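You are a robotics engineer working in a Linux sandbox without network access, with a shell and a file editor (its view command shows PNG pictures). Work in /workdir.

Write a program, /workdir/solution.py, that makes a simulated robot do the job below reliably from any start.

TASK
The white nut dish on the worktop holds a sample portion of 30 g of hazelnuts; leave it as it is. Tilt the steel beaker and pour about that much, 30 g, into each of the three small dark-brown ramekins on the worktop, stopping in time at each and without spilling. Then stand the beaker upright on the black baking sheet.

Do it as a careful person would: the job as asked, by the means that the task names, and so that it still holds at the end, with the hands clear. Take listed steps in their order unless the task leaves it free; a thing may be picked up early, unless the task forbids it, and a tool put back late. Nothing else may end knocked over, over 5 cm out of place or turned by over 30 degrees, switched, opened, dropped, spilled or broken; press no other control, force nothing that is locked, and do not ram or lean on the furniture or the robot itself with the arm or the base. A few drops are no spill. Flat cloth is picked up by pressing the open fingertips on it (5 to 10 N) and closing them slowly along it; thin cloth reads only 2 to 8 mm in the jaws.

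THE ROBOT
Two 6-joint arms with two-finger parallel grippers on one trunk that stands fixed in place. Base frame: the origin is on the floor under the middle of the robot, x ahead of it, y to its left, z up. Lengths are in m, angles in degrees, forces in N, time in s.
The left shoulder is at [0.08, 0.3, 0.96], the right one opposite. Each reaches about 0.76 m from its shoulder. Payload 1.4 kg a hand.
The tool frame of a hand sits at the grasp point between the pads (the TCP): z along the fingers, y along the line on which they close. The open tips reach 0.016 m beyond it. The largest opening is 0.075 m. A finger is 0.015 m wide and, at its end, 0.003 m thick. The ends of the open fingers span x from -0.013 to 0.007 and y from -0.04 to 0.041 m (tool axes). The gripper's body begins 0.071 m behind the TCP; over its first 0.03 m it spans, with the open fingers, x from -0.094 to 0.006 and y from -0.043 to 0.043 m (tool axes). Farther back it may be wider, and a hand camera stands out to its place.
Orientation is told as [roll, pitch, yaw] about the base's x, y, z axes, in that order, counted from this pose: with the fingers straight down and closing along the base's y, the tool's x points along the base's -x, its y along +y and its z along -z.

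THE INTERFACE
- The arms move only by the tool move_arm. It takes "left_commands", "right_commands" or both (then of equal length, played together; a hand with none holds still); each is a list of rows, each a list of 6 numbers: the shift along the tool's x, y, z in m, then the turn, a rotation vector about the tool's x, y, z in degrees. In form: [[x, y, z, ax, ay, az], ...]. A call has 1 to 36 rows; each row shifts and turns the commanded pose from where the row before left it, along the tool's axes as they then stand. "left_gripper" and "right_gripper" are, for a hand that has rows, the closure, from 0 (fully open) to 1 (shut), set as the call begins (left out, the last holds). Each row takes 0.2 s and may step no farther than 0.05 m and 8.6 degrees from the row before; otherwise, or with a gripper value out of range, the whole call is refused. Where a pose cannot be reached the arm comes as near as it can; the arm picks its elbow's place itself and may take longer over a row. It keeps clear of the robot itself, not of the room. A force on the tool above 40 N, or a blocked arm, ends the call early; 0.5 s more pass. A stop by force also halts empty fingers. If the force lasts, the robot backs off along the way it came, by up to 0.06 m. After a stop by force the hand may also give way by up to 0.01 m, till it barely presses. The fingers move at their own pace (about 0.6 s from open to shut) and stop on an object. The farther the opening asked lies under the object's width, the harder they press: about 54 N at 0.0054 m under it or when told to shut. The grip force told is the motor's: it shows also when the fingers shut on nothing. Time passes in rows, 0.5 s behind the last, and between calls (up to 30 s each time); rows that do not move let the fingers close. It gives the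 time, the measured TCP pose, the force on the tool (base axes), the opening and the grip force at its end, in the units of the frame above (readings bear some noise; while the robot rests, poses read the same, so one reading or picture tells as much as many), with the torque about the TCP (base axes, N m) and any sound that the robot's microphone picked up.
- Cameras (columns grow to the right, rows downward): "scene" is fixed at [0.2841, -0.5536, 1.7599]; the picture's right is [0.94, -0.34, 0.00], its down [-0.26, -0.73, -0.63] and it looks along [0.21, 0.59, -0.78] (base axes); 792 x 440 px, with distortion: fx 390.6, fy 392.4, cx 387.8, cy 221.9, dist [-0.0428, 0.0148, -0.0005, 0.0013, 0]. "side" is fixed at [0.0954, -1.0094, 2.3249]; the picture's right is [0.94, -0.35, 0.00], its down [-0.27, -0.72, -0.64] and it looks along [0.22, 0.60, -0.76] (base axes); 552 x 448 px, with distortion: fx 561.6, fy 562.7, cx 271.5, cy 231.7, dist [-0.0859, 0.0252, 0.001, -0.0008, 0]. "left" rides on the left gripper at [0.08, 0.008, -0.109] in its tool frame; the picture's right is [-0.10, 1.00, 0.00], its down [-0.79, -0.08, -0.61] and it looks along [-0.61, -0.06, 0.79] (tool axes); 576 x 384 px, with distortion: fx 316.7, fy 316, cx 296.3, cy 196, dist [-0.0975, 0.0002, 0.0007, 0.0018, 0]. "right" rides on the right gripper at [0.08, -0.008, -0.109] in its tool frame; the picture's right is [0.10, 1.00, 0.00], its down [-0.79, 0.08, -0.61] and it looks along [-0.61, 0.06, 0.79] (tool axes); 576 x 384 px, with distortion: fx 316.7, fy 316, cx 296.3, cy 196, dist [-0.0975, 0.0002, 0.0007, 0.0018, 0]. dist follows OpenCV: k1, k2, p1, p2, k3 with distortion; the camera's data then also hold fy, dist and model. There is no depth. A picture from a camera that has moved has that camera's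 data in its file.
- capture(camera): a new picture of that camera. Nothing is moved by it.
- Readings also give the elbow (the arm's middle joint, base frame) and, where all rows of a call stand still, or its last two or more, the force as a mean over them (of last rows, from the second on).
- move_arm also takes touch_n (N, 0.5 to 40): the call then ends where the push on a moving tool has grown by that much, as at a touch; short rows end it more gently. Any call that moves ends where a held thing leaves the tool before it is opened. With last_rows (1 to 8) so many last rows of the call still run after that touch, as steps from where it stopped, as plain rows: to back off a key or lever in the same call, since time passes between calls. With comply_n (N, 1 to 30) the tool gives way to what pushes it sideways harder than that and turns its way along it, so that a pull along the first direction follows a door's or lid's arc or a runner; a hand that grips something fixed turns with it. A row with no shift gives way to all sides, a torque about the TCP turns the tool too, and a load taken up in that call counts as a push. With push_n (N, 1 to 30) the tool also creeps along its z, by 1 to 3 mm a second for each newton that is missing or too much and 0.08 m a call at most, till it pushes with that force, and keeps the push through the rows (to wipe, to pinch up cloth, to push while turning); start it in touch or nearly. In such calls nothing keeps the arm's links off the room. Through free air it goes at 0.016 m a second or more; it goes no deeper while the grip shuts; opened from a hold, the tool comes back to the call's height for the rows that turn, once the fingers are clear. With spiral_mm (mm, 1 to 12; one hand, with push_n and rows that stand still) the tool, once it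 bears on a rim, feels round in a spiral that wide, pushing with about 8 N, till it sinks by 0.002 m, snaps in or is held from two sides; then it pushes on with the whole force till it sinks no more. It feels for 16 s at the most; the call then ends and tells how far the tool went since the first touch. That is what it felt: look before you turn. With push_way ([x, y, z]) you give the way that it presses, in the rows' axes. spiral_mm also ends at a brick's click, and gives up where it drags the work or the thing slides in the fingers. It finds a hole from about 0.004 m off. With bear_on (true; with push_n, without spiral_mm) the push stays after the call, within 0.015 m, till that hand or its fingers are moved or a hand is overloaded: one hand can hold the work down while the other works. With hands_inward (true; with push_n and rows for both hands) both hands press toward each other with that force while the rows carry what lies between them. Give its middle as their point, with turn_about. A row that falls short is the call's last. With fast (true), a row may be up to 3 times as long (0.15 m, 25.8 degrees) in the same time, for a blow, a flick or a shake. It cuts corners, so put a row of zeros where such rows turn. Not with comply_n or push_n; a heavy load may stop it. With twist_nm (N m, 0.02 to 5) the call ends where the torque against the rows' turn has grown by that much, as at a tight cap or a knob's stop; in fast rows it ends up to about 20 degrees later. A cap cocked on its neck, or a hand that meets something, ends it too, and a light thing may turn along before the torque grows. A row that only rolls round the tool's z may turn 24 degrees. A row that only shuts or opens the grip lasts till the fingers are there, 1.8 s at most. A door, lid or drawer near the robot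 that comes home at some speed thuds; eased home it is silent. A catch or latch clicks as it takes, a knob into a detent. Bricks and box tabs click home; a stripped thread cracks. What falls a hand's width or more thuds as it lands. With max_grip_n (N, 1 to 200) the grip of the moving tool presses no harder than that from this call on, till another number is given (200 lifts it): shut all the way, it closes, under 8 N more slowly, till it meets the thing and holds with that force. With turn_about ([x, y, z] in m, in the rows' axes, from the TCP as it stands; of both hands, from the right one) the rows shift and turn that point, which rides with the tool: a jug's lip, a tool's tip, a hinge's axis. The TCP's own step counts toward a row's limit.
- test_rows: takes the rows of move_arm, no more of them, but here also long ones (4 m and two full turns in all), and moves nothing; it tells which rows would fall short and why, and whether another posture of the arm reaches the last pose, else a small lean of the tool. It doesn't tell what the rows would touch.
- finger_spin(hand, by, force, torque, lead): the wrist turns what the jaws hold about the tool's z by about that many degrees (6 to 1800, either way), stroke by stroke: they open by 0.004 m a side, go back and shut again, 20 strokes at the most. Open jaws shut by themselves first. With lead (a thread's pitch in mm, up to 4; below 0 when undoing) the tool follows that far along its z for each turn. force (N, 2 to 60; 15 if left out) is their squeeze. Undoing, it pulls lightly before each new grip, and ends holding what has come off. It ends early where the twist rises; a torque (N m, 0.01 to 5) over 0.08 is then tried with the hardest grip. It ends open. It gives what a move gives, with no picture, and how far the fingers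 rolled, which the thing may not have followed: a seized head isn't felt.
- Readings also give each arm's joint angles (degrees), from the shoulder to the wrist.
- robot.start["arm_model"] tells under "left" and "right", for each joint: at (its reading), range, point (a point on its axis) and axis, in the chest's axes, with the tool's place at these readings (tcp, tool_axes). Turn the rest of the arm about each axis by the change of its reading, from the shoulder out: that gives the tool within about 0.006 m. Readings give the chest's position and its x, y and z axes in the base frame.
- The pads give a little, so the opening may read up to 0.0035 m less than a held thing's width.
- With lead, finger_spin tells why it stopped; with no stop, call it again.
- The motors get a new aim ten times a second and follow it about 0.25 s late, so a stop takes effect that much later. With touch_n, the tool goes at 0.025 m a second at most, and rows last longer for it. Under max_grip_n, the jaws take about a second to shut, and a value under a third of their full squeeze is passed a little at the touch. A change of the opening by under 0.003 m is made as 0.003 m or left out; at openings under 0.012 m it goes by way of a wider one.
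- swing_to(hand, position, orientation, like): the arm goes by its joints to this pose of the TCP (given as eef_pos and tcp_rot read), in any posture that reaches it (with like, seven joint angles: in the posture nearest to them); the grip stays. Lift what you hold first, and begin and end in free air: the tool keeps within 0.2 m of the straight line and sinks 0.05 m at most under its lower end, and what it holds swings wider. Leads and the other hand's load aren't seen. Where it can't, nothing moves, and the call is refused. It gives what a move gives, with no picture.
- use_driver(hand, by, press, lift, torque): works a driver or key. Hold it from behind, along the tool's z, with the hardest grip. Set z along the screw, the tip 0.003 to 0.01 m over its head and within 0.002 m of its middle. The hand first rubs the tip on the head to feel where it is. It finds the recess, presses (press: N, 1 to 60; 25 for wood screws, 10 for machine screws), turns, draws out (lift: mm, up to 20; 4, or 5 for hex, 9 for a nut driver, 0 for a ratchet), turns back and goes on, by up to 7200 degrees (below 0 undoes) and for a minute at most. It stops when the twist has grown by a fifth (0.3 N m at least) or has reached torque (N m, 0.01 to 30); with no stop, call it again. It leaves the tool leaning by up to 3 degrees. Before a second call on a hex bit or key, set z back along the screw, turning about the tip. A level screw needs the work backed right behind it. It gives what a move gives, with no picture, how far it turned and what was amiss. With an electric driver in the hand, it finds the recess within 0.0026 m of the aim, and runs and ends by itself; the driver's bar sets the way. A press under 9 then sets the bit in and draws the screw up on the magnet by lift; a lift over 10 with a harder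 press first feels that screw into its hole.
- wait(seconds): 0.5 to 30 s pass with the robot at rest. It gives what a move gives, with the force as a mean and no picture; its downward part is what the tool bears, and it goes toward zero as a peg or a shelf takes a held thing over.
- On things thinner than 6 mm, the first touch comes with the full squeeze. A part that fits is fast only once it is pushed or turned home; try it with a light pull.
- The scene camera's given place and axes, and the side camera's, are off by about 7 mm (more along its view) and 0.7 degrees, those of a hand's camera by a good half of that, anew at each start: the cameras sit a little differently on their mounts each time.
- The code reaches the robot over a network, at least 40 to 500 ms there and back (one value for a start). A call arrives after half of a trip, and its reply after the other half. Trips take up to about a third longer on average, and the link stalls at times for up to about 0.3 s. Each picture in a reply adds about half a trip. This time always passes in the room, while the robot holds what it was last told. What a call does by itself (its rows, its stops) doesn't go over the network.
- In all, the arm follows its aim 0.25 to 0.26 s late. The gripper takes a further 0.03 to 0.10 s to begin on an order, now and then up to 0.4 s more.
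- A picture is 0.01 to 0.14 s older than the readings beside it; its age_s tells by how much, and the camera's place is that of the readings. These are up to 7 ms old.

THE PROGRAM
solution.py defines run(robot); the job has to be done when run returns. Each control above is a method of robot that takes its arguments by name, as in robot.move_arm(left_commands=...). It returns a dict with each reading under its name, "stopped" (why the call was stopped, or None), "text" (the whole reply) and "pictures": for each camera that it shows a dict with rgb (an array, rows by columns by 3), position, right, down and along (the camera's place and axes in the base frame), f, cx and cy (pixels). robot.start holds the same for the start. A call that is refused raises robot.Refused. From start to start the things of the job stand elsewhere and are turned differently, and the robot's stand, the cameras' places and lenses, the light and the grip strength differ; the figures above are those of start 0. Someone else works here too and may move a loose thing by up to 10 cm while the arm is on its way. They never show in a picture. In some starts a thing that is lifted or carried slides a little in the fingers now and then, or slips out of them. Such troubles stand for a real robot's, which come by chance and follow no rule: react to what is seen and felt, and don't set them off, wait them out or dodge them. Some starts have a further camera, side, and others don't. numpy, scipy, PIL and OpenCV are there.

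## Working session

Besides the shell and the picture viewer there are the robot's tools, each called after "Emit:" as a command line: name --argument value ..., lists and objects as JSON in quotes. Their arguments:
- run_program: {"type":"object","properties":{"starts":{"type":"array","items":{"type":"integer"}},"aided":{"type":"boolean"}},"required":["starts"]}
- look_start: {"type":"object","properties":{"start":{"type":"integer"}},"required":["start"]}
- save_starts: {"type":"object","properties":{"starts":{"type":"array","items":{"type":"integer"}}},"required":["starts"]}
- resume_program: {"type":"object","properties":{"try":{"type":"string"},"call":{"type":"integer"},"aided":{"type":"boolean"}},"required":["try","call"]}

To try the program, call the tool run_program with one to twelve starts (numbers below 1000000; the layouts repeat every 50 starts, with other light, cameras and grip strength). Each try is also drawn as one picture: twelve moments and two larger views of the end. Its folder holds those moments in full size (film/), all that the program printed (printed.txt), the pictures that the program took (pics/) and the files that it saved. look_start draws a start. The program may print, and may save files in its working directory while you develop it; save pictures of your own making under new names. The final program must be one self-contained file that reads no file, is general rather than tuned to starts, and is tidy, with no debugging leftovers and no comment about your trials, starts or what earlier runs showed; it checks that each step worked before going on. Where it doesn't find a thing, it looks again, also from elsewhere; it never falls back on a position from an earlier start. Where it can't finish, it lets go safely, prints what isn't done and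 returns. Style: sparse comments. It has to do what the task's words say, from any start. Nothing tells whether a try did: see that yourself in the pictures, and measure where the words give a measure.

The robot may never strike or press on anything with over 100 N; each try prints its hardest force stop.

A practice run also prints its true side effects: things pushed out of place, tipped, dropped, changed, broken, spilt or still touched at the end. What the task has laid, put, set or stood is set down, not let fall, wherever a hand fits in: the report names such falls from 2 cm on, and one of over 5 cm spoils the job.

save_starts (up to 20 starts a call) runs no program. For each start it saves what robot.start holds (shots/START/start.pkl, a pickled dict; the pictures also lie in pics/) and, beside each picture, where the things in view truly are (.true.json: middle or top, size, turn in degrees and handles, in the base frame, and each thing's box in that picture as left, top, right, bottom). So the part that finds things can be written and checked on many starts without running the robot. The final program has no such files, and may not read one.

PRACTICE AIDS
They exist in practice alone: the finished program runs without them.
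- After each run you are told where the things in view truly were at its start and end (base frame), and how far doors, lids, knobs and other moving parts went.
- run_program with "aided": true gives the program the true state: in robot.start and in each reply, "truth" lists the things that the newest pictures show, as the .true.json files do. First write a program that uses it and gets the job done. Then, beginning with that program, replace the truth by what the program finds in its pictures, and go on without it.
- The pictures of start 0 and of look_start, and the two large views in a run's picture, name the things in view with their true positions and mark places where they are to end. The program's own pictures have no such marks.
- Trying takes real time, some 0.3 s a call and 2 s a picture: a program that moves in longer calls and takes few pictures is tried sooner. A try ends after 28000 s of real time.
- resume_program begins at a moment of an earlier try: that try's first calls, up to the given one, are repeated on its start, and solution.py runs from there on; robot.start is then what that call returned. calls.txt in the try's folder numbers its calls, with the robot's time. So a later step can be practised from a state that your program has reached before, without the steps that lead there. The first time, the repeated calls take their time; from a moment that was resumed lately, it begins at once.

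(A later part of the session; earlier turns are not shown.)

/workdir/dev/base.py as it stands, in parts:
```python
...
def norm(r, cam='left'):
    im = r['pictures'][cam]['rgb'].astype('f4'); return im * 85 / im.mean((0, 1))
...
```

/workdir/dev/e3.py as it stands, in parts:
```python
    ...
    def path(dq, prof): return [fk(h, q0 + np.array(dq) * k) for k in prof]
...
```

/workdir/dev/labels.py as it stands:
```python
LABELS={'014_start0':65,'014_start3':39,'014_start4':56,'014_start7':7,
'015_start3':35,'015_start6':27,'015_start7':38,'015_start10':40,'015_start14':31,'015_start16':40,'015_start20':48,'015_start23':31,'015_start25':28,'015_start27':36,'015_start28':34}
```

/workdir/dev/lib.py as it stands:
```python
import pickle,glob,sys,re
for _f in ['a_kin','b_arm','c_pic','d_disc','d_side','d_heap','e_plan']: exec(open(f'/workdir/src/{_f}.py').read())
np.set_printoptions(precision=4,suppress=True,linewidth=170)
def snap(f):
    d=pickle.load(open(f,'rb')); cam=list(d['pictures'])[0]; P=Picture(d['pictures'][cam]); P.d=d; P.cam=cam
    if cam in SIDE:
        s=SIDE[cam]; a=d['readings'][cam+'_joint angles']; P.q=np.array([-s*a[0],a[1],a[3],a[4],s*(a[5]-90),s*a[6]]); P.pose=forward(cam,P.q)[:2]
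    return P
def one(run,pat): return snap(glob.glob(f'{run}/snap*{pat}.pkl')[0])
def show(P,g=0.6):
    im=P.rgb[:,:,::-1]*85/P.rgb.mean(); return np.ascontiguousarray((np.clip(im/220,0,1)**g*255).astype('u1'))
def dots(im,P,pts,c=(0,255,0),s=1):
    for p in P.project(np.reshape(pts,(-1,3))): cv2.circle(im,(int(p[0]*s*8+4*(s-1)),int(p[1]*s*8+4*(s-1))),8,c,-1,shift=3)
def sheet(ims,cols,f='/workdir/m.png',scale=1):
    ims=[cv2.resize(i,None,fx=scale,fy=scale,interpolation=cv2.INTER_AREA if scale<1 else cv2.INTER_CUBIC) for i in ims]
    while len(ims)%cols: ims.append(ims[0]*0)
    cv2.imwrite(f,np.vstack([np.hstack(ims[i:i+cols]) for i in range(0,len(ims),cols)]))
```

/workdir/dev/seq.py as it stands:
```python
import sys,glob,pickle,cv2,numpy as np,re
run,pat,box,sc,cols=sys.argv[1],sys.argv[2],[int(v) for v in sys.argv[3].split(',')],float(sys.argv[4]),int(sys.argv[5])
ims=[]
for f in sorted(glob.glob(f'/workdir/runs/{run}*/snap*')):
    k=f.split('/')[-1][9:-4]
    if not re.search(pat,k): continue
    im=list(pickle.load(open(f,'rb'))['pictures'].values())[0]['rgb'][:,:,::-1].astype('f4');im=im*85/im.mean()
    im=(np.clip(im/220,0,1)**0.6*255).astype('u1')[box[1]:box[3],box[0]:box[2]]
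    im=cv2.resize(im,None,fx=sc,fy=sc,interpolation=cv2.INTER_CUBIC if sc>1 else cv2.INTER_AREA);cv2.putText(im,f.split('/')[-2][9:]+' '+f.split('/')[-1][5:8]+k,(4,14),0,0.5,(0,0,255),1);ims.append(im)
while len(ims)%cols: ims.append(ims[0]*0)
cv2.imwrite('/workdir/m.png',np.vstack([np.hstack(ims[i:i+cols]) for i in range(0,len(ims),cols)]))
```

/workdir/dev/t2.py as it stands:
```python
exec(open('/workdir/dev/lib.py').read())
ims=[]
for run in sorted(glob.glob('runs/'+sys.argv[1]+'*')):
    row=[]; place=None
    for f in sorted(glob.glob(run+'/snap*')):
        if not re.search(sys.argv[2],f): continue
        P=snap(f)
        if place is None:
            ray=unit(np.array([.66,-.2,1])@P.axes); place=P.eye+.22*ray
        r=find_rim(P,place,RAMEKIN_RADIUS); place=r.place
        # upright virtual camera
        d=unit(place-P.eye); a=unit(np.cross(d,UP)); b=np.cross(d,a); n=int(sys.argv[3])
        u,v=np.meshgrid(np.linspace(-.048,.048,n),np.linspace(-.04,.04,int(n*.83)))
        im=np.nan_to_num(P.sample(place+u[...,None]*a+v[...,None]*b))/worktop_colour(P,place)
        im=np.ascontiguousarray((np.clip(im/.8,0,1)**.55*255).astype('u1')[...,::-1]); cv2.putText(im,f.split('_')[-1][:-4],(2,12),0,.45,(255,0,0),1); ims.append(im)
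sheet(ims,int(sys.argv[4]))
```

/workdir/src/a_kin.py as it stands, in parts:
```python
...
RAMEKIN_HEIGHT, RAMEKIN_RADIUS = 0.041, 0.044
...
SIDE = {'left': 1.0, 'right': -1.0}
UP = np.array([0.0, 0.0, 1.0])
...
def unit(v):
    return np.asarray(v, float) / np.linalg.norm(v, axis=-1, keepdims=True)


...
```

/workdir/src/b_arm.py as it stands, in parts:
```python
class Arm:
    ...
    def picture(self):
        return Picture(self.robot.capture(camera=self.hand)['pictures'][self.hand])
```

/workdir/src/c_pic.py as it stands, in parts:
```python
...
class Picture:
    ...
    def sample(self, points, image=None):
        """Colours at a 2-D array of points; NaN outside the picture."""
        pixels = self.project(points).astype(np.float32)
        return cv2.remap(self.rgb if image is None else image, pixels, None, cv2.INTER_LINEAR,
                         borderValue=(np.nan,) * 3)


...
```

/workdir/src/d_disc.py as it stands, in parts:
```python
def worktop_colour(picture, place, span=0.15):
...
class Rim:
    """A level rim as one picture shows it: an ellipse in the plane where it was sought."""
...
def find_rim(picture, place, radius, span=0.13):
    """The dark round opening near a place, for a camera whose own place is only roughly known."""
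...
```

View /workdir/m.png

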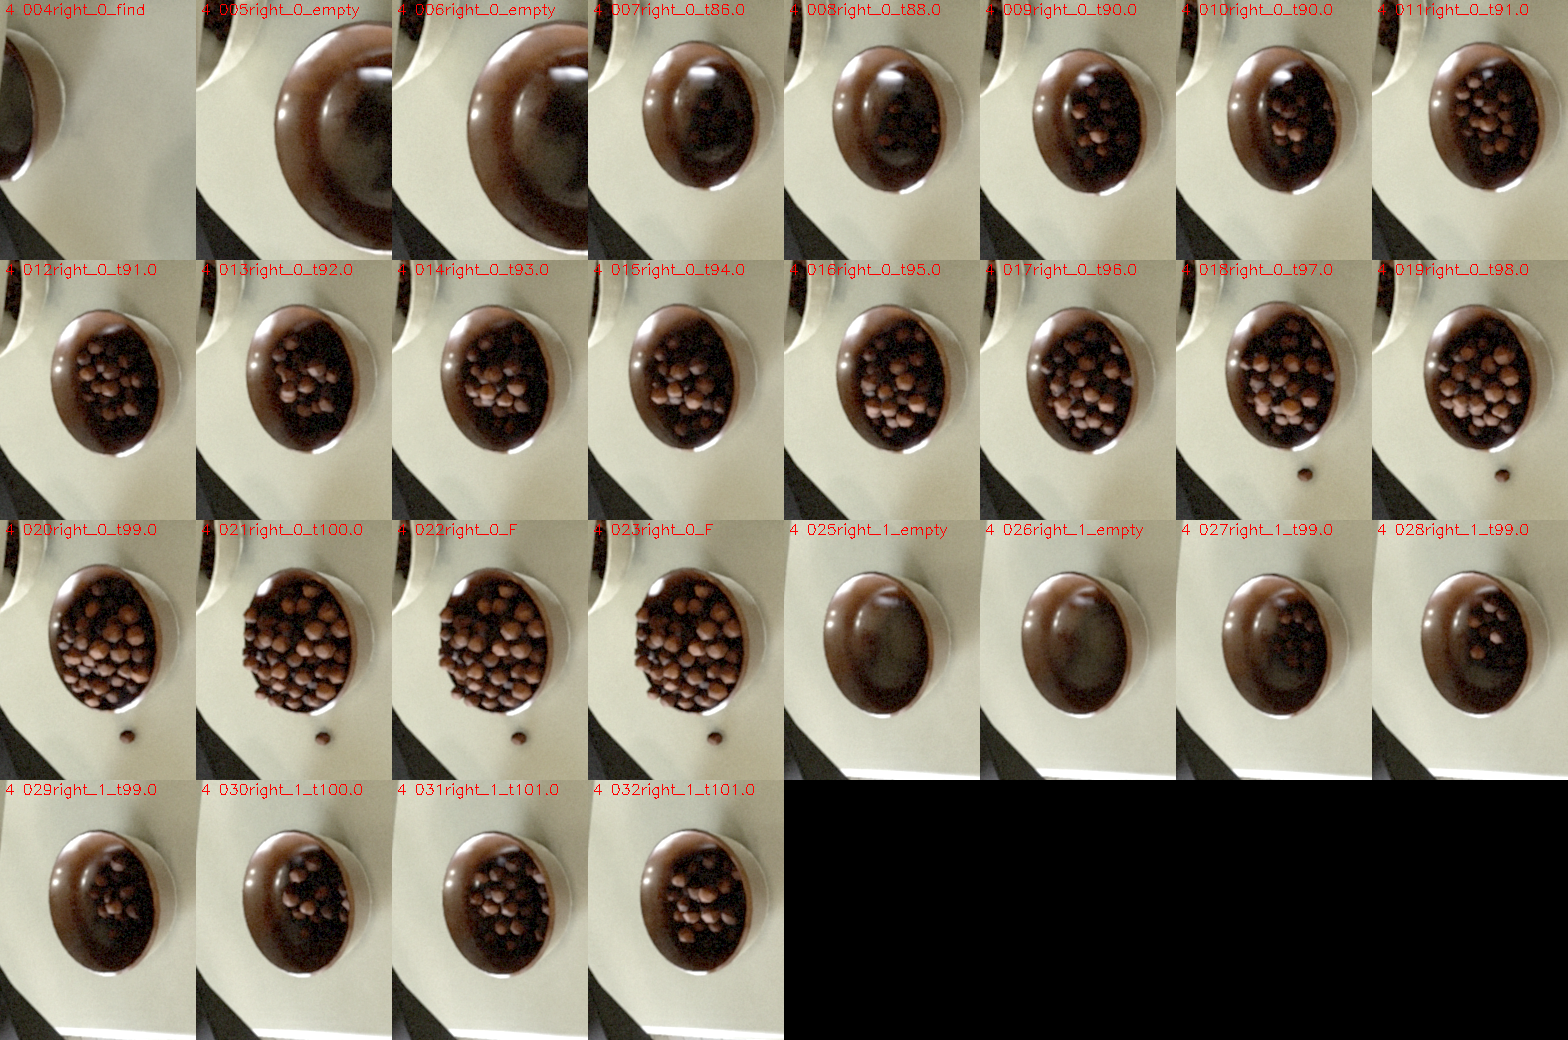

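```bash
cd /workdir; python dev/seq.py '008' 'left_(70|80|88|92|94|95|96|97|98|99|100|101|102|103|104|105)$' 0,0,576,384 0.68 4 && echo ok
```

```text
ok
```

View /workdir/m.png

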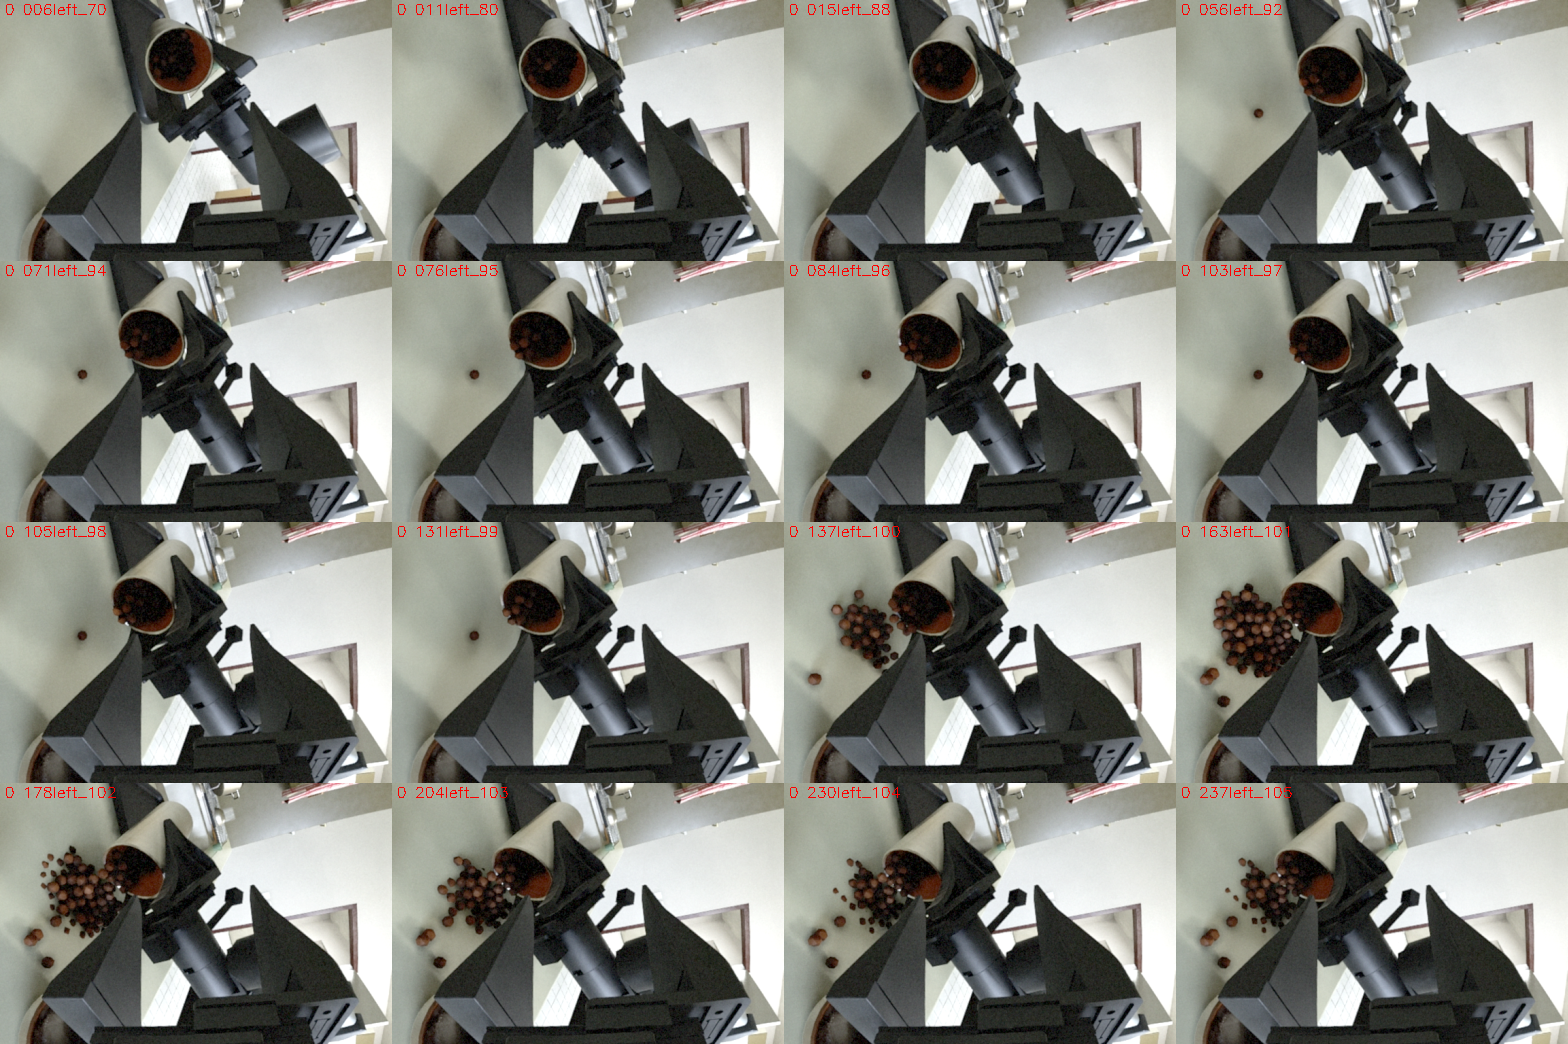

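```bash
cd /workdir; python dev/t2.py '017_start14' '_t\d' 260 6 && echo ok
```

```text
Traceback (most recent call last):
  File "/workdir/dev/t2.py", line 10, in <module>
    r=find_rim(P,place,RAMEKIN_RADIUS); place=r.place
                                              ^^^^^^^
AttributeError: 'NoneType' object has no attribute 'place'
```

```bash
cd /workdir; sed -i 's/        if place is None:/        if True:/; s/np.array(\[.66,-.2,1\])/np.array([.6,-.22,1])/; s/r=find_rim(P,place,RAMEKIN_RADIUS); place=r.place/r=find_rim(P,place,RAMEKIN_RADIUS); place=r.place if r else place/' dev/t2.py; python dev/t2.py '017_start14' '_t\d' 260 6 && echo ok
```

```text
ok
```

View /workdir/m.png

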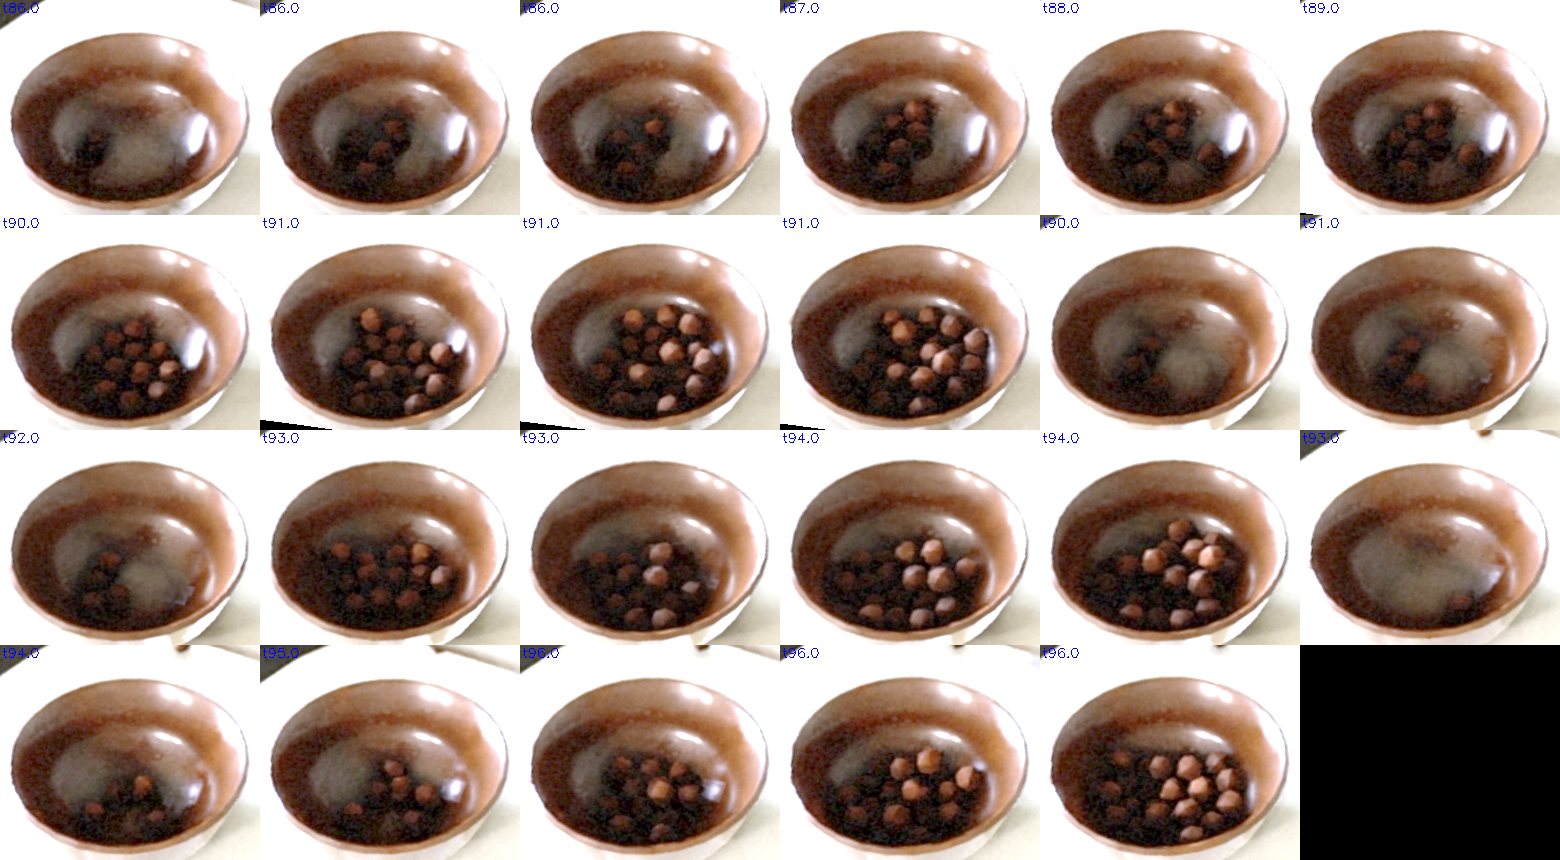

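```bash
cd /workdir; ls runs/015_start20 | grep snap | sed 's/snap_//; s/.pkl//; s/right_//' | tr '\n' ' '; cat dev/labels.py; cat dev/cache.py; sed -n '1,40p' dev/g2.py | cut -c1-220
```

```text
001_scene_park 002_side_park 003_look 004_pre 005_find 006_Ea 007_Eb 008_Ec 009_empty 010_empty 011_t90 012_t93 013_t96 014_t99 015_t101 016_t102 017_t103 018_t104 019_t105 020_t106 021_t107 022_F 023_F 024_Fa 025_Fa 026_Fb 027_Fb 028_Fc 029_Fc 030_grab LABELS={'014_start0':65,'014_start3':39,'014_start4':56,'014_start7':7,
'015_start3':35,'015_start6':27,'015_start7':38,'015_start10':40,'015_start14':31,'015_start16':40,'015_start20':48,'015_start23':31,'015_start25':28,'015_start27':36,'015_start28':34}
exec(open('/workdir/dev/lib.py').read())
import os
def views(run):
    """cached (tag, raw rectified rgb, worktop colour, elevation, distance, opening, quality) for all bowl pictures"""
    c=run+'/views.pkl'
    if os.path.exists(c): return pickle.load(open(c,'rb'))
    out=[]
    for f in sorted(glob.glob(run+'/snap*')):
        tag=f.split('_',3)[-1].split('_',2)[-1][:-4] if 0 else os.path.basename(f)[:-4].split('_',3)[3]
        if not re.match(r'(\d_)?(empty|t\d|E|F)',tag): continue
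        P=snap(f)
        if P.cam not in SIDE: continue
        guess=P.d['extra'] if P.d.get('extra') is not None else P.eye+.22*unit(np.array([-SIDE[P.cam]*.6,-.22,1])@P.axes)
        r=find_rim(P,guess,RAMEKIN_RADIUS,0.05)
        if r is None: print('no rim',f); continue
        w=worktop_colour(P,r.place); d=r.place-P.eye
        e=np.hypot(*r.shape[3:]); 
        out.append(dict(tag=tag,I=(bowl_view(r)*w).astype('f2'),w=w,elev=np.degrees(np.arcsin(-unit(d)[2])),dist=np.linalg.norm(d),open=P.d['readings'][P.cam+'_opening'],q=r.quality,shape=r.shape,place=r.place,eye=P.eye,cam=P.cam,file=f))
    pickle.dump(out,open(c,'wb')); return out
if __name__=='__main__':
    from multiprocessing import Pool
    with Pool(2) as p: p.map(views,sorted(glob.glob('/workdir/runs/'+sys.argv[1]+'*')))
def run(robot):
    robot = Spy(robot); L, A = Hand(robot, 'left'), Hand(robot, 'right')
    L.go(PARKED); A.go(PARKED); robot.tag = 'park'; robot.capture(camera='scene')
    if 'side' in robot.start['pictures']: robot.capture(camera='side')
    b = np.array(things(robot, 'steel beaker')[0]['centre']); rams = [np.array(t['centre']) for t in things(robot, 'ramekin')]
    S = things(robot, 'small baking sheet')[0]; sheet = Sheet(S['centre'], S['yaw'])
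    target = np.random.default_rng(int(robot.start['pictures']['scene']['rgb'].sum())).uniform(20, 36)
    A.go(READY); robot.tag = 'look'; mouth = A.see_beaker(b); hd, room = approach('right', mouth, POURING_GRIP, rams, sheet)
    robot.tag = 'pre'; A.pick(mouth, hd, POURING_GRIP)
    c = min(rams, key=lambda c: c[1]); rim = at_height(c, .961 + A.rise)
    robot.tag = 'find'; A.go(A.viewpoint(rim)); rim = A.see_ramekin(rim).place
    def others(tag, n):
        for name, pitch, slant in (('a', 20, -30), ('b', 20, 30), ('c', 38, 0)):
            A.go(A.viewpoint(rim, pitch, slant)); A.weigh(.4); robot.tag = tag + name
            for k in range(n): A.picture()
    others('E', 1)
    robot.tag = 'empty'; A.go(A.viewpoint(rim)); r = A.see_ramekin(rim); rim = r.place; A.picture(); E = bowl_view(r)
    stance, room = pouring_stance('right', A.grip, rim, (80, 112)); tilt = 90; log = []
    while tilt < 116:
        A.dose(rim, stance, tilt); robot.tag = 't%d' % tilt; r = A.see_ramekin(rim); rim = r.place; est = crude(bowl_view(r), E); log.append('%d:%.0f' % (tilt, est))
        if est > target: break
        tilt += 3 if est < 2 else 2 if est < 10 else 1
    print('target %.0f' % target, *log, 'open', A.opening, 'load %.2f' % A.load)
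    robot.tag = 'F'; A.picture(); A.picture(); others('F', 2)
    hd, room = approach('right', sheet.middle, POURING_GRIP, rams, Sheet([0, 0], 0))
    A.put(sheet.middle, hd)
    dump_ramekin(robot, A, rim)
```

```bash
cd /workdir; cat > dev/mv.py <<'E'
exec(open('/workdir/dev/lib.py').read())
def circle(rim, radius=RAMEKIN_RADIUS):
    pts=rim.middle+(Rim.TERMS@rim.shape)[:,None]*Rim.WAYS; eye=rim.picture.eye; rays=unit(pts-eye)
    def res(p):
        n=unit(np.r_[p[3:],1]); hit=eye+rays*(((p[:3]-eye)@n)/(rays@n))[:,None]
        return np.r_[np.linalg.norm(hit-p[:3],axis=1)-radius, 0.002*p[3:]]
    p=least_squares(res,np.r_[rim.place,0,0],x_scale=[.001]*3+[.01]*2).x; n=unit(np.r_[p[3:],1])
    return p[:3], Rotation.from_rotvec(np.cross(UP,n)).as_matrix()
class View:
    def __init__(s,files):
        Ps=[snap(f) for f in files]; P=s.P=Ps[0]
        guess=P.eye+.22*unit(np.array([-SIDE[P.cam]*.6,-.22,1])@P.axes)
        if len(Ps)>1: P.rgb=np.mean([p.rgb for p in Ps],0)
        s.rim=find_rim(P,guess,RAMEKIN_RADIUS,.06); s.c,s.R=circle(s.rim); s.w=worktop_colour(P,s.c); s.eye=s.R.T@(P.eye-s.c)
    def at(s,pts,im=None): return s.P.sample(s.c+pts@s.R.T,im)
    def virt(s,n=300,half=.047):
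        d=unit(-s.eye); a=unit(np.cross(d,UP)); b=np.cross(d,a); u,v=np.meshgrid(np.linspace(-half,half,n),np.linspace(-half*.85,half*.85,int(n*.85)))
        return np.nan_to_num(s.at(u[...,None]*a+v[...,None]*b))/s.w
def disp(im,t='',g=.5,top=.6):
    im=np.ascontiguousarray((np.clip(im/top,0,1)**g*255).astype('u1')[...,::-1]); cv2.putText(im,t,(2,12),0,.45,(255,0,0),1); return im
def G(run,tag): return sorted(glob.glob(f'/workdir/runs/{run}/snap*_{tag}.pkl'))
E
cat > /tmp/a.py <<'E'
exec(open('/workdir/dev/mv.py').read())
ims=[]
for s in (25,6,14,28):
    for t in ('Fb','F','Fa','Fc'):
        V=View(G(f'015_start{s}',t)); print(s,t,V.eye,np.degrees(np.arcsin(unit(V.eye)[2])).round(),np.degrees(V.R[:2,2]).round(1),V.rim.quality)
        ims.append(disp(V.virt(360),f'{s}{t}'))
sheet(ims,4)
E
python /tmp/a.py
```

```text
25 Fb [-0.1031 -0.0938  0.1772] 52.0 [-2. -3.] 0.9583333333333334
25 F [-0.0414 -0.134   0.1717] 51.0 [-2.7 -2.8] 0.9722222222222222
25 Fa [ 0.035  -0.1386  0.1636] 49.0 [-3.6 -2. ] 0.9861111111111112
25 Fc [ 0.0029 -0.0896  0.2094] 67.0 [-3.2 -2.6] 0.9861111111111112
6 Fb [-0.103  -0.1013  0.1586] 48.0 [-0.   1.8] 1.0
6 F [-0.0444 -0.1424  0.1615] 47.0 [-2.   0.9] 1.0
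6 Fa [ 0.031  -0.1484  0.1528] 45.0 [-3.3  0.3] 0.9861111111111112
6 Fc [-0.0025 -0.0976  0.1919] 63.0 [-1.4  0.7] 0.9861111111111112
14 Fb [-0.1094 -0.0837  0.1675] 51.0 [-1.9 -1.4] 0.9722222222222222
14 F [-0.0577 -0.1331  0.159 ] 48.0 [-3.4 -1.4] 1.0
14 Fa [ 0.0123 -0.1499  0.15  ] 45.0 [-4.2 -1. ] 0.9861111111111112
14 Fc [-0.0097 -0.0898  0.1969] 65.0 [-3.3 -1.8] 1.0
28 Fb [-0.1117 -0.0847  0.1666] 50.0 [-1.3 -2.4] 0.9166666666666666
28 F [-0.0575 -0.1349  0.1646] 48.0 [-2.4 -2.1] 0.9166666666666666
28 Fa [ 0.0222 -0.1587  0.1603] 45.0 [-4.1 -0.6] 1.0
28 Fc [ 0.0073 -0.0801  0.2156] 70.0 [-5.9 -6.4] 0.9305555555555556
```

View /workdir/m.png

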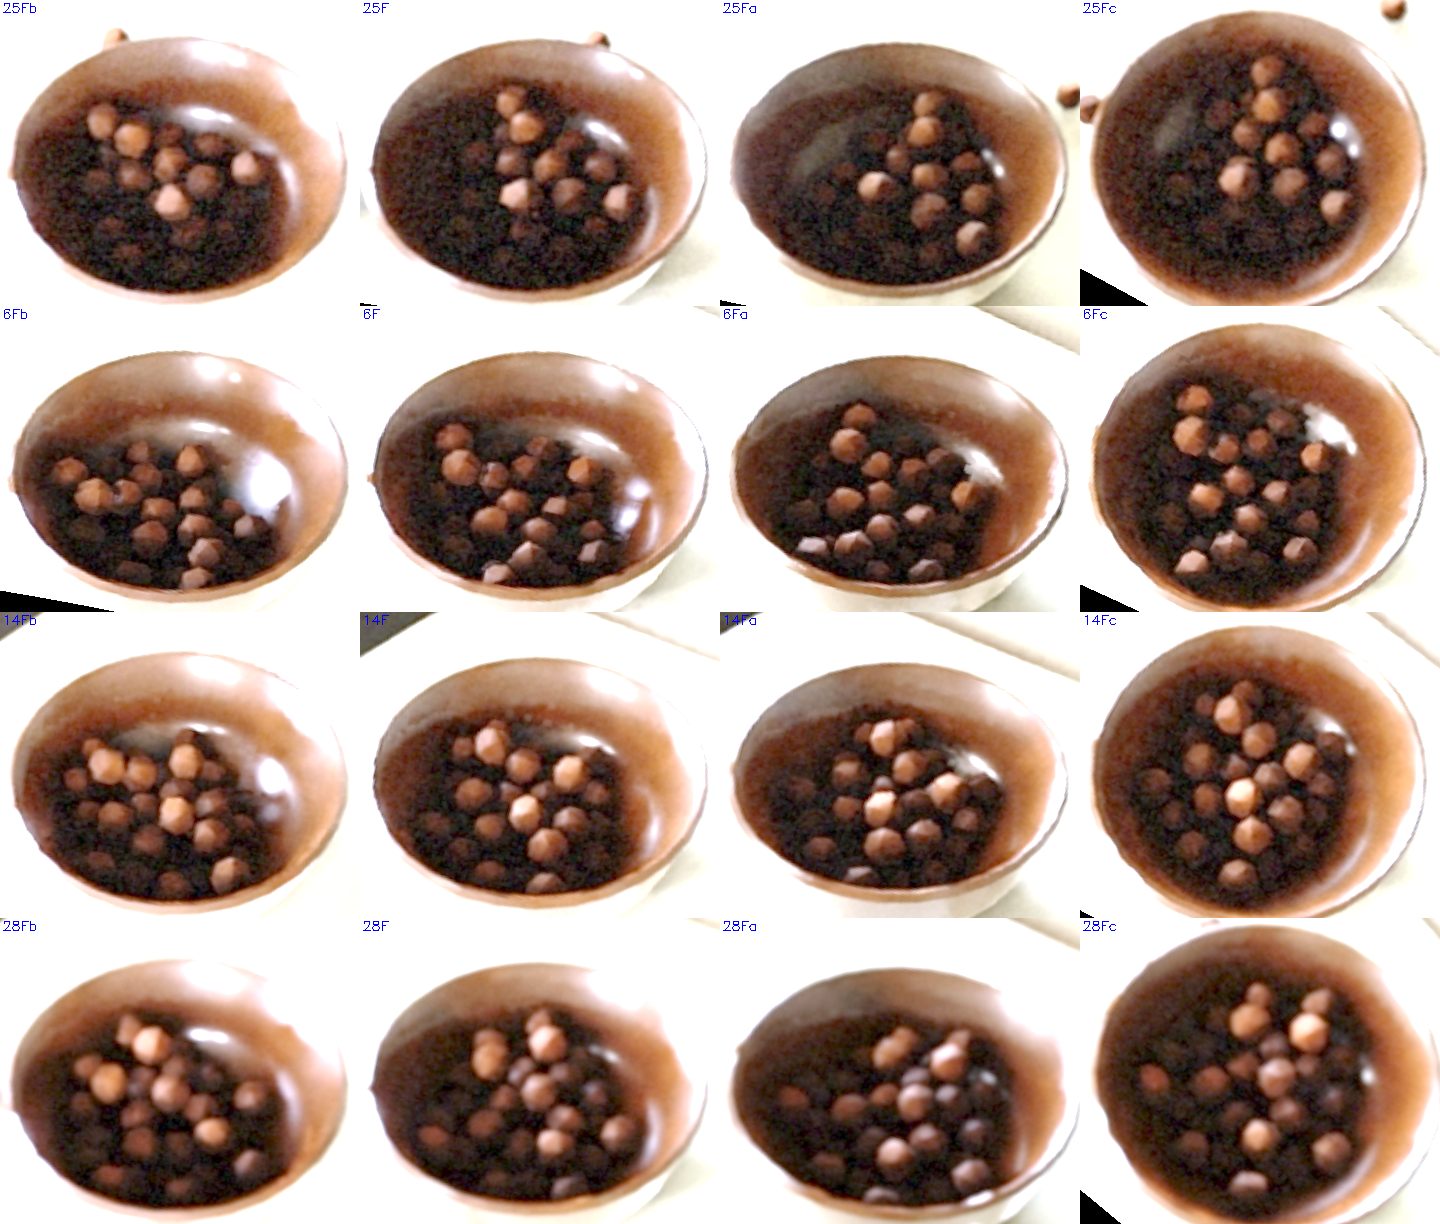

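```bash
cd /workdir; cat > dev/mv1.py <<'E'
exec(open('/workdir/dev/mv.py').read()); exec(open('/workdir/dev/labels.py').read())
for k,v in {10:3,25:2,16:1,20:1,27:1,3:1}.items(): LABELS[f'015_start{k}']-=v*1.08
STEP=.0004; N=241
def plane(V):
    d=unit(-V.eye); a=unit(np.cross(d,UP)); b=np.cross(d,a); return d,a,b
def flat(V):
    d,a,b=plane(V); t=(np.arange(N)-N//2)*STEP; u,v=np.meshgrid(t,t); return np.nan_to_num(V.at(u[...,None]*a+v[...,None]*b))/V.w
def toflat(V,pts):
    d,a,b=plane(V); r=pts-V.eye; k=np.linalg.norm(V.eye)/(r@d); return np.stack([(r@a)*k,(r@b)*k],-1)/STEP+N//2
def seen(V,pts,m=.041):
    r=pts-V.eye; hit=V.eye+r*(-V.eye[2]/r[...,2:]); return (np.hypot(hit[...,0],hit[...,1])<m)|(pts[...,2]>0)
def blob(I,eps=.012):
    g=np.log(cv2.GaussianBlur((I[...,0]*.6+I[...,1]*.3+I[...,2]*.1).astype('f4'),(0,0),2.5)+eps)
    inner=cv2.GaussianBlur(g,(0,0),4.5); ring=[]
    for a in np.arange(12)*np.pi/6: ring.append(np.roll(g,(int(round(14*np.sin(a))),int(round(14*np.cos(a)))),(0,1)))
    ring=np.sort(ring,0); return inner-ring[3:10].mean(0)
if __name__=='__main__':
  ims=[]
  xs=np.arange(-.04,.0401,.001); zs=np.arange(-.040,0.001,.001); Gd=np.stack(np.meshgrid(xs,xs,zs,indexing='ij'),-1)
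  for s in (25,6,14,28):
    Vs=[View(G(f'015_start{s}',t)) for t in ('Fb','F','Fa','Fc')]; S=[]
    for V in Vs:
        V.I=flat(V); V.B=blob(V.I); px=toflat(V,Gd).astype('f4').reshape(len(xs),-1,2)
        S.append(np.where(seen(V,Gd),cv2.remap(V.B,px,None,cv2.INTER_LINEAR).reshape(Gd.shape[:3]),np.nan))
    S=np.array(S); T=np.nan_to_num(np.tanh(S/.35),nan=0).sum(0)/np.maximum(np.isfinite(S).sum(0),3); found=[]
    while T.max()>.2:
        i=np.unravel_index(T.argmax(),T.shape); found.append(np.r_[Gd[i],T[i]]); T[np.linalg.norm(Gd-Gd[i],axis=-1)<.0105]=-1
    found=np.array(found); print(s,LABELS[f'015_start{s}'],len(found)); print(np.c_[np.hypot(found[:,0],found[:,1])*1000,found[:,2]*1000,found[:,3]*100,[1000*np.sort(np.linalg.norm(found[:,:3]-f[:3],axis=1))[1] for f in found]].round().astype(int).T)
    for V in Vs:
        im=cv2.resize(disp(V.I),None,fx=1.6,fy=1.6,interpolation=cv2.INTER_CUBIC)
        for f in found:
            p=toflat(V,f[:3])*1.6; cv2.circle(im,(int(p[0]),int(p[1])),2,(0,255,0) if f[3]>.4 else (255,255,0),-1)
        ims.append(im[25:360])
  sheet(ims,4)
E
python dev/mv1.py
```

```text
25 25.84 83
[[  7  22  20   8  12  31   7  29  15  12  14  33  20  17  22  27  11  10   5  21  16  22  17  23  30  38  26  18  21  41  21  16  20  23  25  22  11  30  19  35  11
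   16  25  22  16  40  46  30  39  25  11  37  16  23  41  14  23  21   5  37  43  27  27  45  48  28  39  22  20  12  48  24  40  47  32  35  24  47  25  48  47  48
   44]
 [-13 -22 -12 -19 -19 -13 -22 -16 -18  -4  -3 -25 -18   0  -8 -22 -34 -23 -10 -13 -23 -23 -24 -31 -40 -21 -22 -28 -23  -2 -28 -32 -30 -40 -27 -12  -8 -31 -19 -29 -10
  -13 -13  -4 -37  -2   0 -19 -34  -3 -40 -40   0   0 -39 -34 -19   0 -33 -32 -40 -11 -38   0   0 -29 -32 -37 -13 -33 -39  -5 -11   0 -20 -27  -2  -7 -40   0   0   0
  -11]
 [100 100 100 100 100  99  97  97  96  96  91  90  89  88  87  86  85  84  82  80  80  79  78  76  75  74  71  66  65  64  62  57  57  55  55  54  52  51  51  51  51
   51  50  50  50  49  48  48  45  45  44  44  44  44  43  43  42  42  40  39  39  38  37  37  37  36  34  33  32  32  31  31  29  28  27  27  27  26  23  23  22  21
   21]
 [ 11  11  11  11  11  11  11  11  11  11  11  11  11  12  11  11  11  11  11  11  11  11  11  11  11  11  11  11  11  11  11  11  11  11  11  11  11  11  11  11  11
   11  11  11  11  11  12  11  11  11  11  12  11  14  11  11  11  11  11  11  12  11  14  13  12  11  11  11  11  11  11  11  11  11  12  11  11  20  11  22  18  11
   11]]
6 27 91
[[ 15  24   5  20  19   9   7  18  25  16  32  14  28  31   9  20  19  19  21  15  22  37  25  14  14  13  28  41  11  24  36  27  33  33  27  26  38  26  18  42   8
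   16  26  24  28  41   4  41  16  33  46  11  15  11  28   6  22  27  28  43  36  31  30  27  12  45  21  37  25  30  48  28  39  32  46  32  26  45  19  47  25  47
   40  50  14  48  23   7  36  29  48]
 [-16 -11 -20 -23 -16 -19 -18 -22 -13 -17 -13 -18 -11 -21 -29  -3  -4  -7 -27 -25 -26 -29 -32 -37 -38 -15 -21  -2  -8 -12 -40 -22   0 -22 -39 -15 -21 -14 -36 -32 -11
  -26  -1  -7 -18 -40 -28  -1 -26 -28   0   0   0 -27  -3   0   0 -16 -35 -40 -28 -20 -33   0   0   0 -33 -28 -35 -40 -40 -38  -5 -19   0 -24  -9   0  -8   0 -24   0
  -12 -40 -37  -7 -15 -10 -33 -40   0]
 [100 100 100 100 100  99  99  98  98  98  98  97  96  95  94  93  91  87  87  87  83  81  79  77  77  75  75  72  72  71  70  67  65  65  64  63  62  61  60  58  56
   53  53  51  50  50  48  48  47  45  45  45  45  44  44  43  43  42  42  42  41  41  40  38  37  37  35  35  33  33  32  32  32  32  31  31  30  29  29  29  28  27
   27  26  25  25  24  23  23  22  21]
 [ 11  11  11  11  11  11  11  11  11  11  11  11  11  11  11  11  11  11  11  11  11  11  11  11  12  11  11  11  11  11  11  12  12  11  13  11  11  11  11  11  11
   11  11  11  11  15  11  11  11  11  11  11  11  11  11  11  11  11  11  13  11  11  11  11  11  11  11  11  13  11  11  11  11  11  12  12  11  13  11  11  11  14
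   11  17  11  22  11  11  11  11  11]]
14 31 77
[[  5  14  19  14  21  15  16   9  30  24  25  28  18  25  35   9   8  26  22  40   6  10  16  33  15  20  28  13  21   4  38  20  33  17  41  21   9  13  33  35  17
   27  20  13  32  21  25  42   9  30  24  29  24  25  30  32  40  46  25  30  46  31  25  19  47  24  21   3  16  17  39  47  25  25  40  54  18]
 [-14 -16 -15 -16  -8 -15 -17 -19 -16 -17 -22 -16  -6 -17 -24  -8 -26 -13 -23 -36 -22 -28   0 -21 -26 -24 -12   0 -24   0 -29 -26 -40  -8  -2  -4  -6 -10 -30 -40 -16
  -40 -27 -34 -22  -7   0 -40 -37 -31   0  -7 -39 -40  -7 -31  -2 -36 -33  -7  -8 -29 -33 -40   0 -40 -34 -34   0 -27 -12   0  -4 -25  -3   0 -35]
 [100 100 100 100 100 100  99  99  98  98  95  95  95  93  91  91  88  87  86  86  85  84  83  81  80  78  77  77  70  69  67  66  64  64  64  63  63  60  56  55  55
   53  53  52  52  51  50  49  49  46  46  45  44  44  44  42  42  41  40  39  38  36  36  33  33  30  29  28  28  27  27  27  26  24  24  21  20]
 [ 11  11  11  11  11  11  11  11  11  11  11  11  11  11  11  11  11  11  11  11  11  11  11  11  11  11  11  11  11  11  11  11  11  11  11  11  11  11  12  13  11
   12  11  11  11  11  11  13  11  11  14  11  11  11  11  11  11  11  11  11  21  11  11  13  11  13  11  11  11  12  11  11  11  11  11  26  11]]
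28 34 80
[[ 12  21  21  22  15  30   8  31   8  29   7  12  21  16  34  23  18  23  28  24  32   2  25  37  17  14  20   3  14  11  26  38  38  17  21  26  27  31  33  41  10
   31  31  28  45  33   7  33  19  21   7  46  20  25  22  19  28  11   9  29  27  25  42  41  22  37  22  37  37  45  48  17  46  35   9  51  48  13  45  26]
 [-17 -13 -11 -24 -18 -17 -17 -16 -24 -14 -25 -21 -22  -5 -40 -22  -8 -33 -24   0 -23  -7 -13 -25 -20  -2 -22 -34 -26   0 -35 -40 -24  -9 -33 -13   0  -5 -29  -2 -40
    0 -40 -12  -7 -40   0 -20 -32  -3   0   0  -9   0 -40 -35  -2 -14 -34 -40 -15 -23 -33  -2 -40  -1 -40   0 -30   0 -40 -31 -40 -26 -32 -15   0 -11 -35 -40]
 [100 100 100 100 100  99  99  99  98  98  94  93  92  92  91  91  90  90  87  86  85  81  81  78  77  76  76  71  69  69  68  67  67  66  66  65  65  65  62  59  58
   58  57  54  53  52  52  51  49  49  47  46  46  46  45  42  41  40  40  38  36  35  35  34  33  32  32  31  30  26  25  25  24  24  23  23  22  21  21  20]
 [ 11  11  11  11  11  11  11  11  11  11  11  11  11  11  11  11  11  11  11  11  11  11  11  11  11  11  11  11  11  11  11  13  11  11  12  11  11  11  11  11  11
   12  12  11  11  14  11  11  11  14  11  21  11  11  13  11  11  11  11  14  11  12  11  11  11  11  11  11  11  22  12  11  15  13  11  11  21  11  12  13]]
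```

```bash
cd /workdir; cat > dev/mv2.py <<'E'
exec(open('/workdir/dev/mv1.py').read().split("if __name__")[0])
import os
xs=np.arange(-.038,.0381,.00125); zs=np.arange(-.036,0.004,.00125); Gd=np.stack(np.meshgrid(xs,xs,zs,indexing='ij'),-1).reshape(-1,3)
rr=np.hypot(Gd[:,0],Gd[:,1]); Gd=Gd[(rr<.037)&(Gd[:,2]>-.034+.034*np.maximum((rr-.016)/.022,0)**2.2)]
def load(s,tags,run='015'):
    c=f'/tmp/v_{run}_{s}.pkl'; D=pickle.load(open(c,'rb')) if os.path.exists(c) else {}
    for t in tags:
        if t not in D:
            V=View(G(f'{run}_start{s}',t)); D[t]=dict(eye=V.eye,I=flat(V),w=V.w); pickle.dump(D,open(c,'wb'))
    return [type('V',(),D[t])() for t in tags]
def pursue(Vs,thr=.12,eps=.02):
    S=[];PX=[]
    for V in Vs:
        B=blob(V.I,eps); px=toflat(V,Gd); PX.append(px); i=np.clip(np.rint(px).astype(int),0,N-1)
        S.append(np.where(seen(V,Gd,.039),B[i[:,1],i[:,0]],np.nan))
    S=np.array(S); PX=np.array(PX); free=np.ones(len(Gd),bool); found=[]; ok=np.isfinite(S); S=np.nan_to_num(S)
    F=np.where(S>0,np.sqrt(np.abs(S)+.02)-np.sqrt(.02),S*3)
    while 1:
        T=(F*ok).sum(0)/(ok.sum(0)*.6+.4*len(Vs))*free; k=T.argmax()
        if T[k]<thr: break
        found.append(np.r_[Gd[k],T[k]]); free&=np.linalg.norm(Gd-Gd[k],axis=1)>.0095
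        d=np.linalg.norm(PX-PX[:,k:k+1],axis=-1); ok&=d>10
    return np.array(found).reshape(-1,4)
if __name__=='__main__':
  ims=[]; R=[]
  for s in (25,6,14,28,3,7,10,16,20,23,27):
    Vs=load(s,('Fb','F','Fa','Fc')); found=pursue(Vs); Es=load(s,('Eb','empty','Ea','Ec')); fe=pursue(Es)
    print(s,LABELS[f'015_start{s}'],[(found[:,3]>t).sum() for t in (.12,.16,.2,.25,.3,.4)],'empty',[(fe[:,3]>t).sum() for t in (.12,.16,.2,.25,.3,.4)],'z',np.sort(found[found[:,3]>.2,2]*1000).round().astype(int))
    if len(ims)<16:
      for V in Vs:
        im=cv2.resize(disp(V.I),None,fx=1.6,fy=1.6,interpolation=cv2.INTER_CUBIC)
        for f in found:
            p=toflat(V,f[:3])*1.6; cv2.circle(im,(int(p[0]),int(p[1])),2,(0,255,0) if f[3]>.2 else (255,255,0),-1)
        ims.append(im[25:360])
  sheet(ims,4)
E
python dev/mv2.py 2>&1 | sed 's/np.int64//g'
```

```text
25 25.84 [(43), (41), (34), (27), (20), (17)] empty [(29), (23), (15), (10), (7), (4)] z [-32 -32 -32 -28 -26 -25 -23 -23 -22 -22 -22 -22 -20 -18 -18 -18 -18 -17 -16 -13 -12 -12 -11 -11 -10  -8  -7  -6  -5  -2  -1   0   0   3]
6 27 [(43), (39), (31), (25), (23), (15)] empty [(27), (19), (13), (8), (5), (4)] z [-32 -25 -23 -23 -22 -22 -18 -18 -18 -18 -18 -17 -17 -17 -15 -15 -13 -12 -12 -11 -11 -11  -8  -8  -6  -5  -5   0   2   2   2]
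14 31 [(41), (39), (32), (21), (19), (16)] empty [(24), (17), (11), (9), (5), (4)] z [-27 -25 -23 -22 -21 -20 -20 -20 -20 -18 -17 -17 -16 -16 -16 -16 -16 -15 -15 -13 -12 -12  -8  -7  -6  -2  -1  -1   2   3   3   3]
28 34 [(54), (45), (42), (34), (27), (20)] empty [(27), (21), (15), (11), (6), (3)] z [-32 -32 -32 -31 -31 -30 -23 -23 -23 -23 -22 -22 -22 -20 -20 -18 -18 -17 -17 -16 -16 -15 -15 -13 -12 -11 -11 -10 -10  -6  -6  -5  -5  -3  -2  -1  -1   2   2   3   3   3]
3 33.92 [(47), (43), (34), (28), (26), (21)] empty [(31), (22), (15), (11), (6), (4)] z [-33 -31 -28 -27 -27 -26 -25 -22 -22 -22 -21 -20 -20 -20 -18 -18 -17 -15 -13 -13 -13 -13 -13 -10 -10 -10  -7  -7  -5  -3  -2   3   3   3]
7 38 [(50), (42), (33), (27), (22), (20)] empty [(28), (22), (15), (12), (7), (4)] z [-33 -32 -31 -30 -28 -27 -25 -23 -22 -22 -21 -21 -20 -20 -20 -18 -18 -18 -18 -17 -13 -13 -12 -12 -12 -11  -8  -6  -5  -5  -3  -1   3]
10 36.76 [(55), (51), (45), (33), (30), (21)] empty [(27), (20), (16), (8), (7), (3)] z [-33 -32 -31 -28 -27 -27 -27 -27 -22 -21 -21 -21 -20 -20 -18 -17 -17 -17 -16 -16 -16 -15 -15 -13 -13 -12 -12 -12 -10 -10  -8  -8  -6  -6  -5  -3  -1   0   0   0   0   2
   3   3   3]
16 38.92 [(43), (37), (31), (27), (24), (20)] empty [(29), (20), (12), (10), (6), (4)] z [-33 -30 -21 -21 -20 -20 -18 -18 -18 -18 -17 -17 -17 -15 -13 -13 -12 -11 -10 -10 -10 -10  -8  -7  -7  -6  -3  -2   0   0   3]
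20 46.92 [(48), (43), (38), (34), (30), (22)] empty [(31), (24), (16), (11), (7), (4)] z [-30 -30 -30 -26 -23 -21 -21 -21 -20 -20 -18 -18 -17 -17 -16 -16 -16 -15 -12 -12 -12 -11 -11 -11 -10 -10  -8  -7  -6  -5  -5  -3  -3  -3  -2  -2   2   3]
23 31 [(46), (42), (36), (26), (23), (16)] empty [(25), (17), (13), (12), (6), (4)] z [-32 -31 -27 -27 -26 -25 -22 -21 -21 -20 -20 -18 -18 -17 -17 -17 -17 -16 -15 -15 -12 -11 -11 -11  -7  -7  -7  -6  -5  -5  -1   0   2   2   2   2]
27 34.92 [(56), (48), (38), (28), (25), (18)] empty [(31), (24), (18), (9), (5), (3)] z [-31 -30 -27 -26 -26 -25 -25 -23 -23 -22 -20 -20 -20 -18 -18 -17 -17 -17 -16 -15 -12 -12 -12 -12 -11 -10  -8  -6  -6  -6  -5  -3   0   0   2   2   3   3]
```

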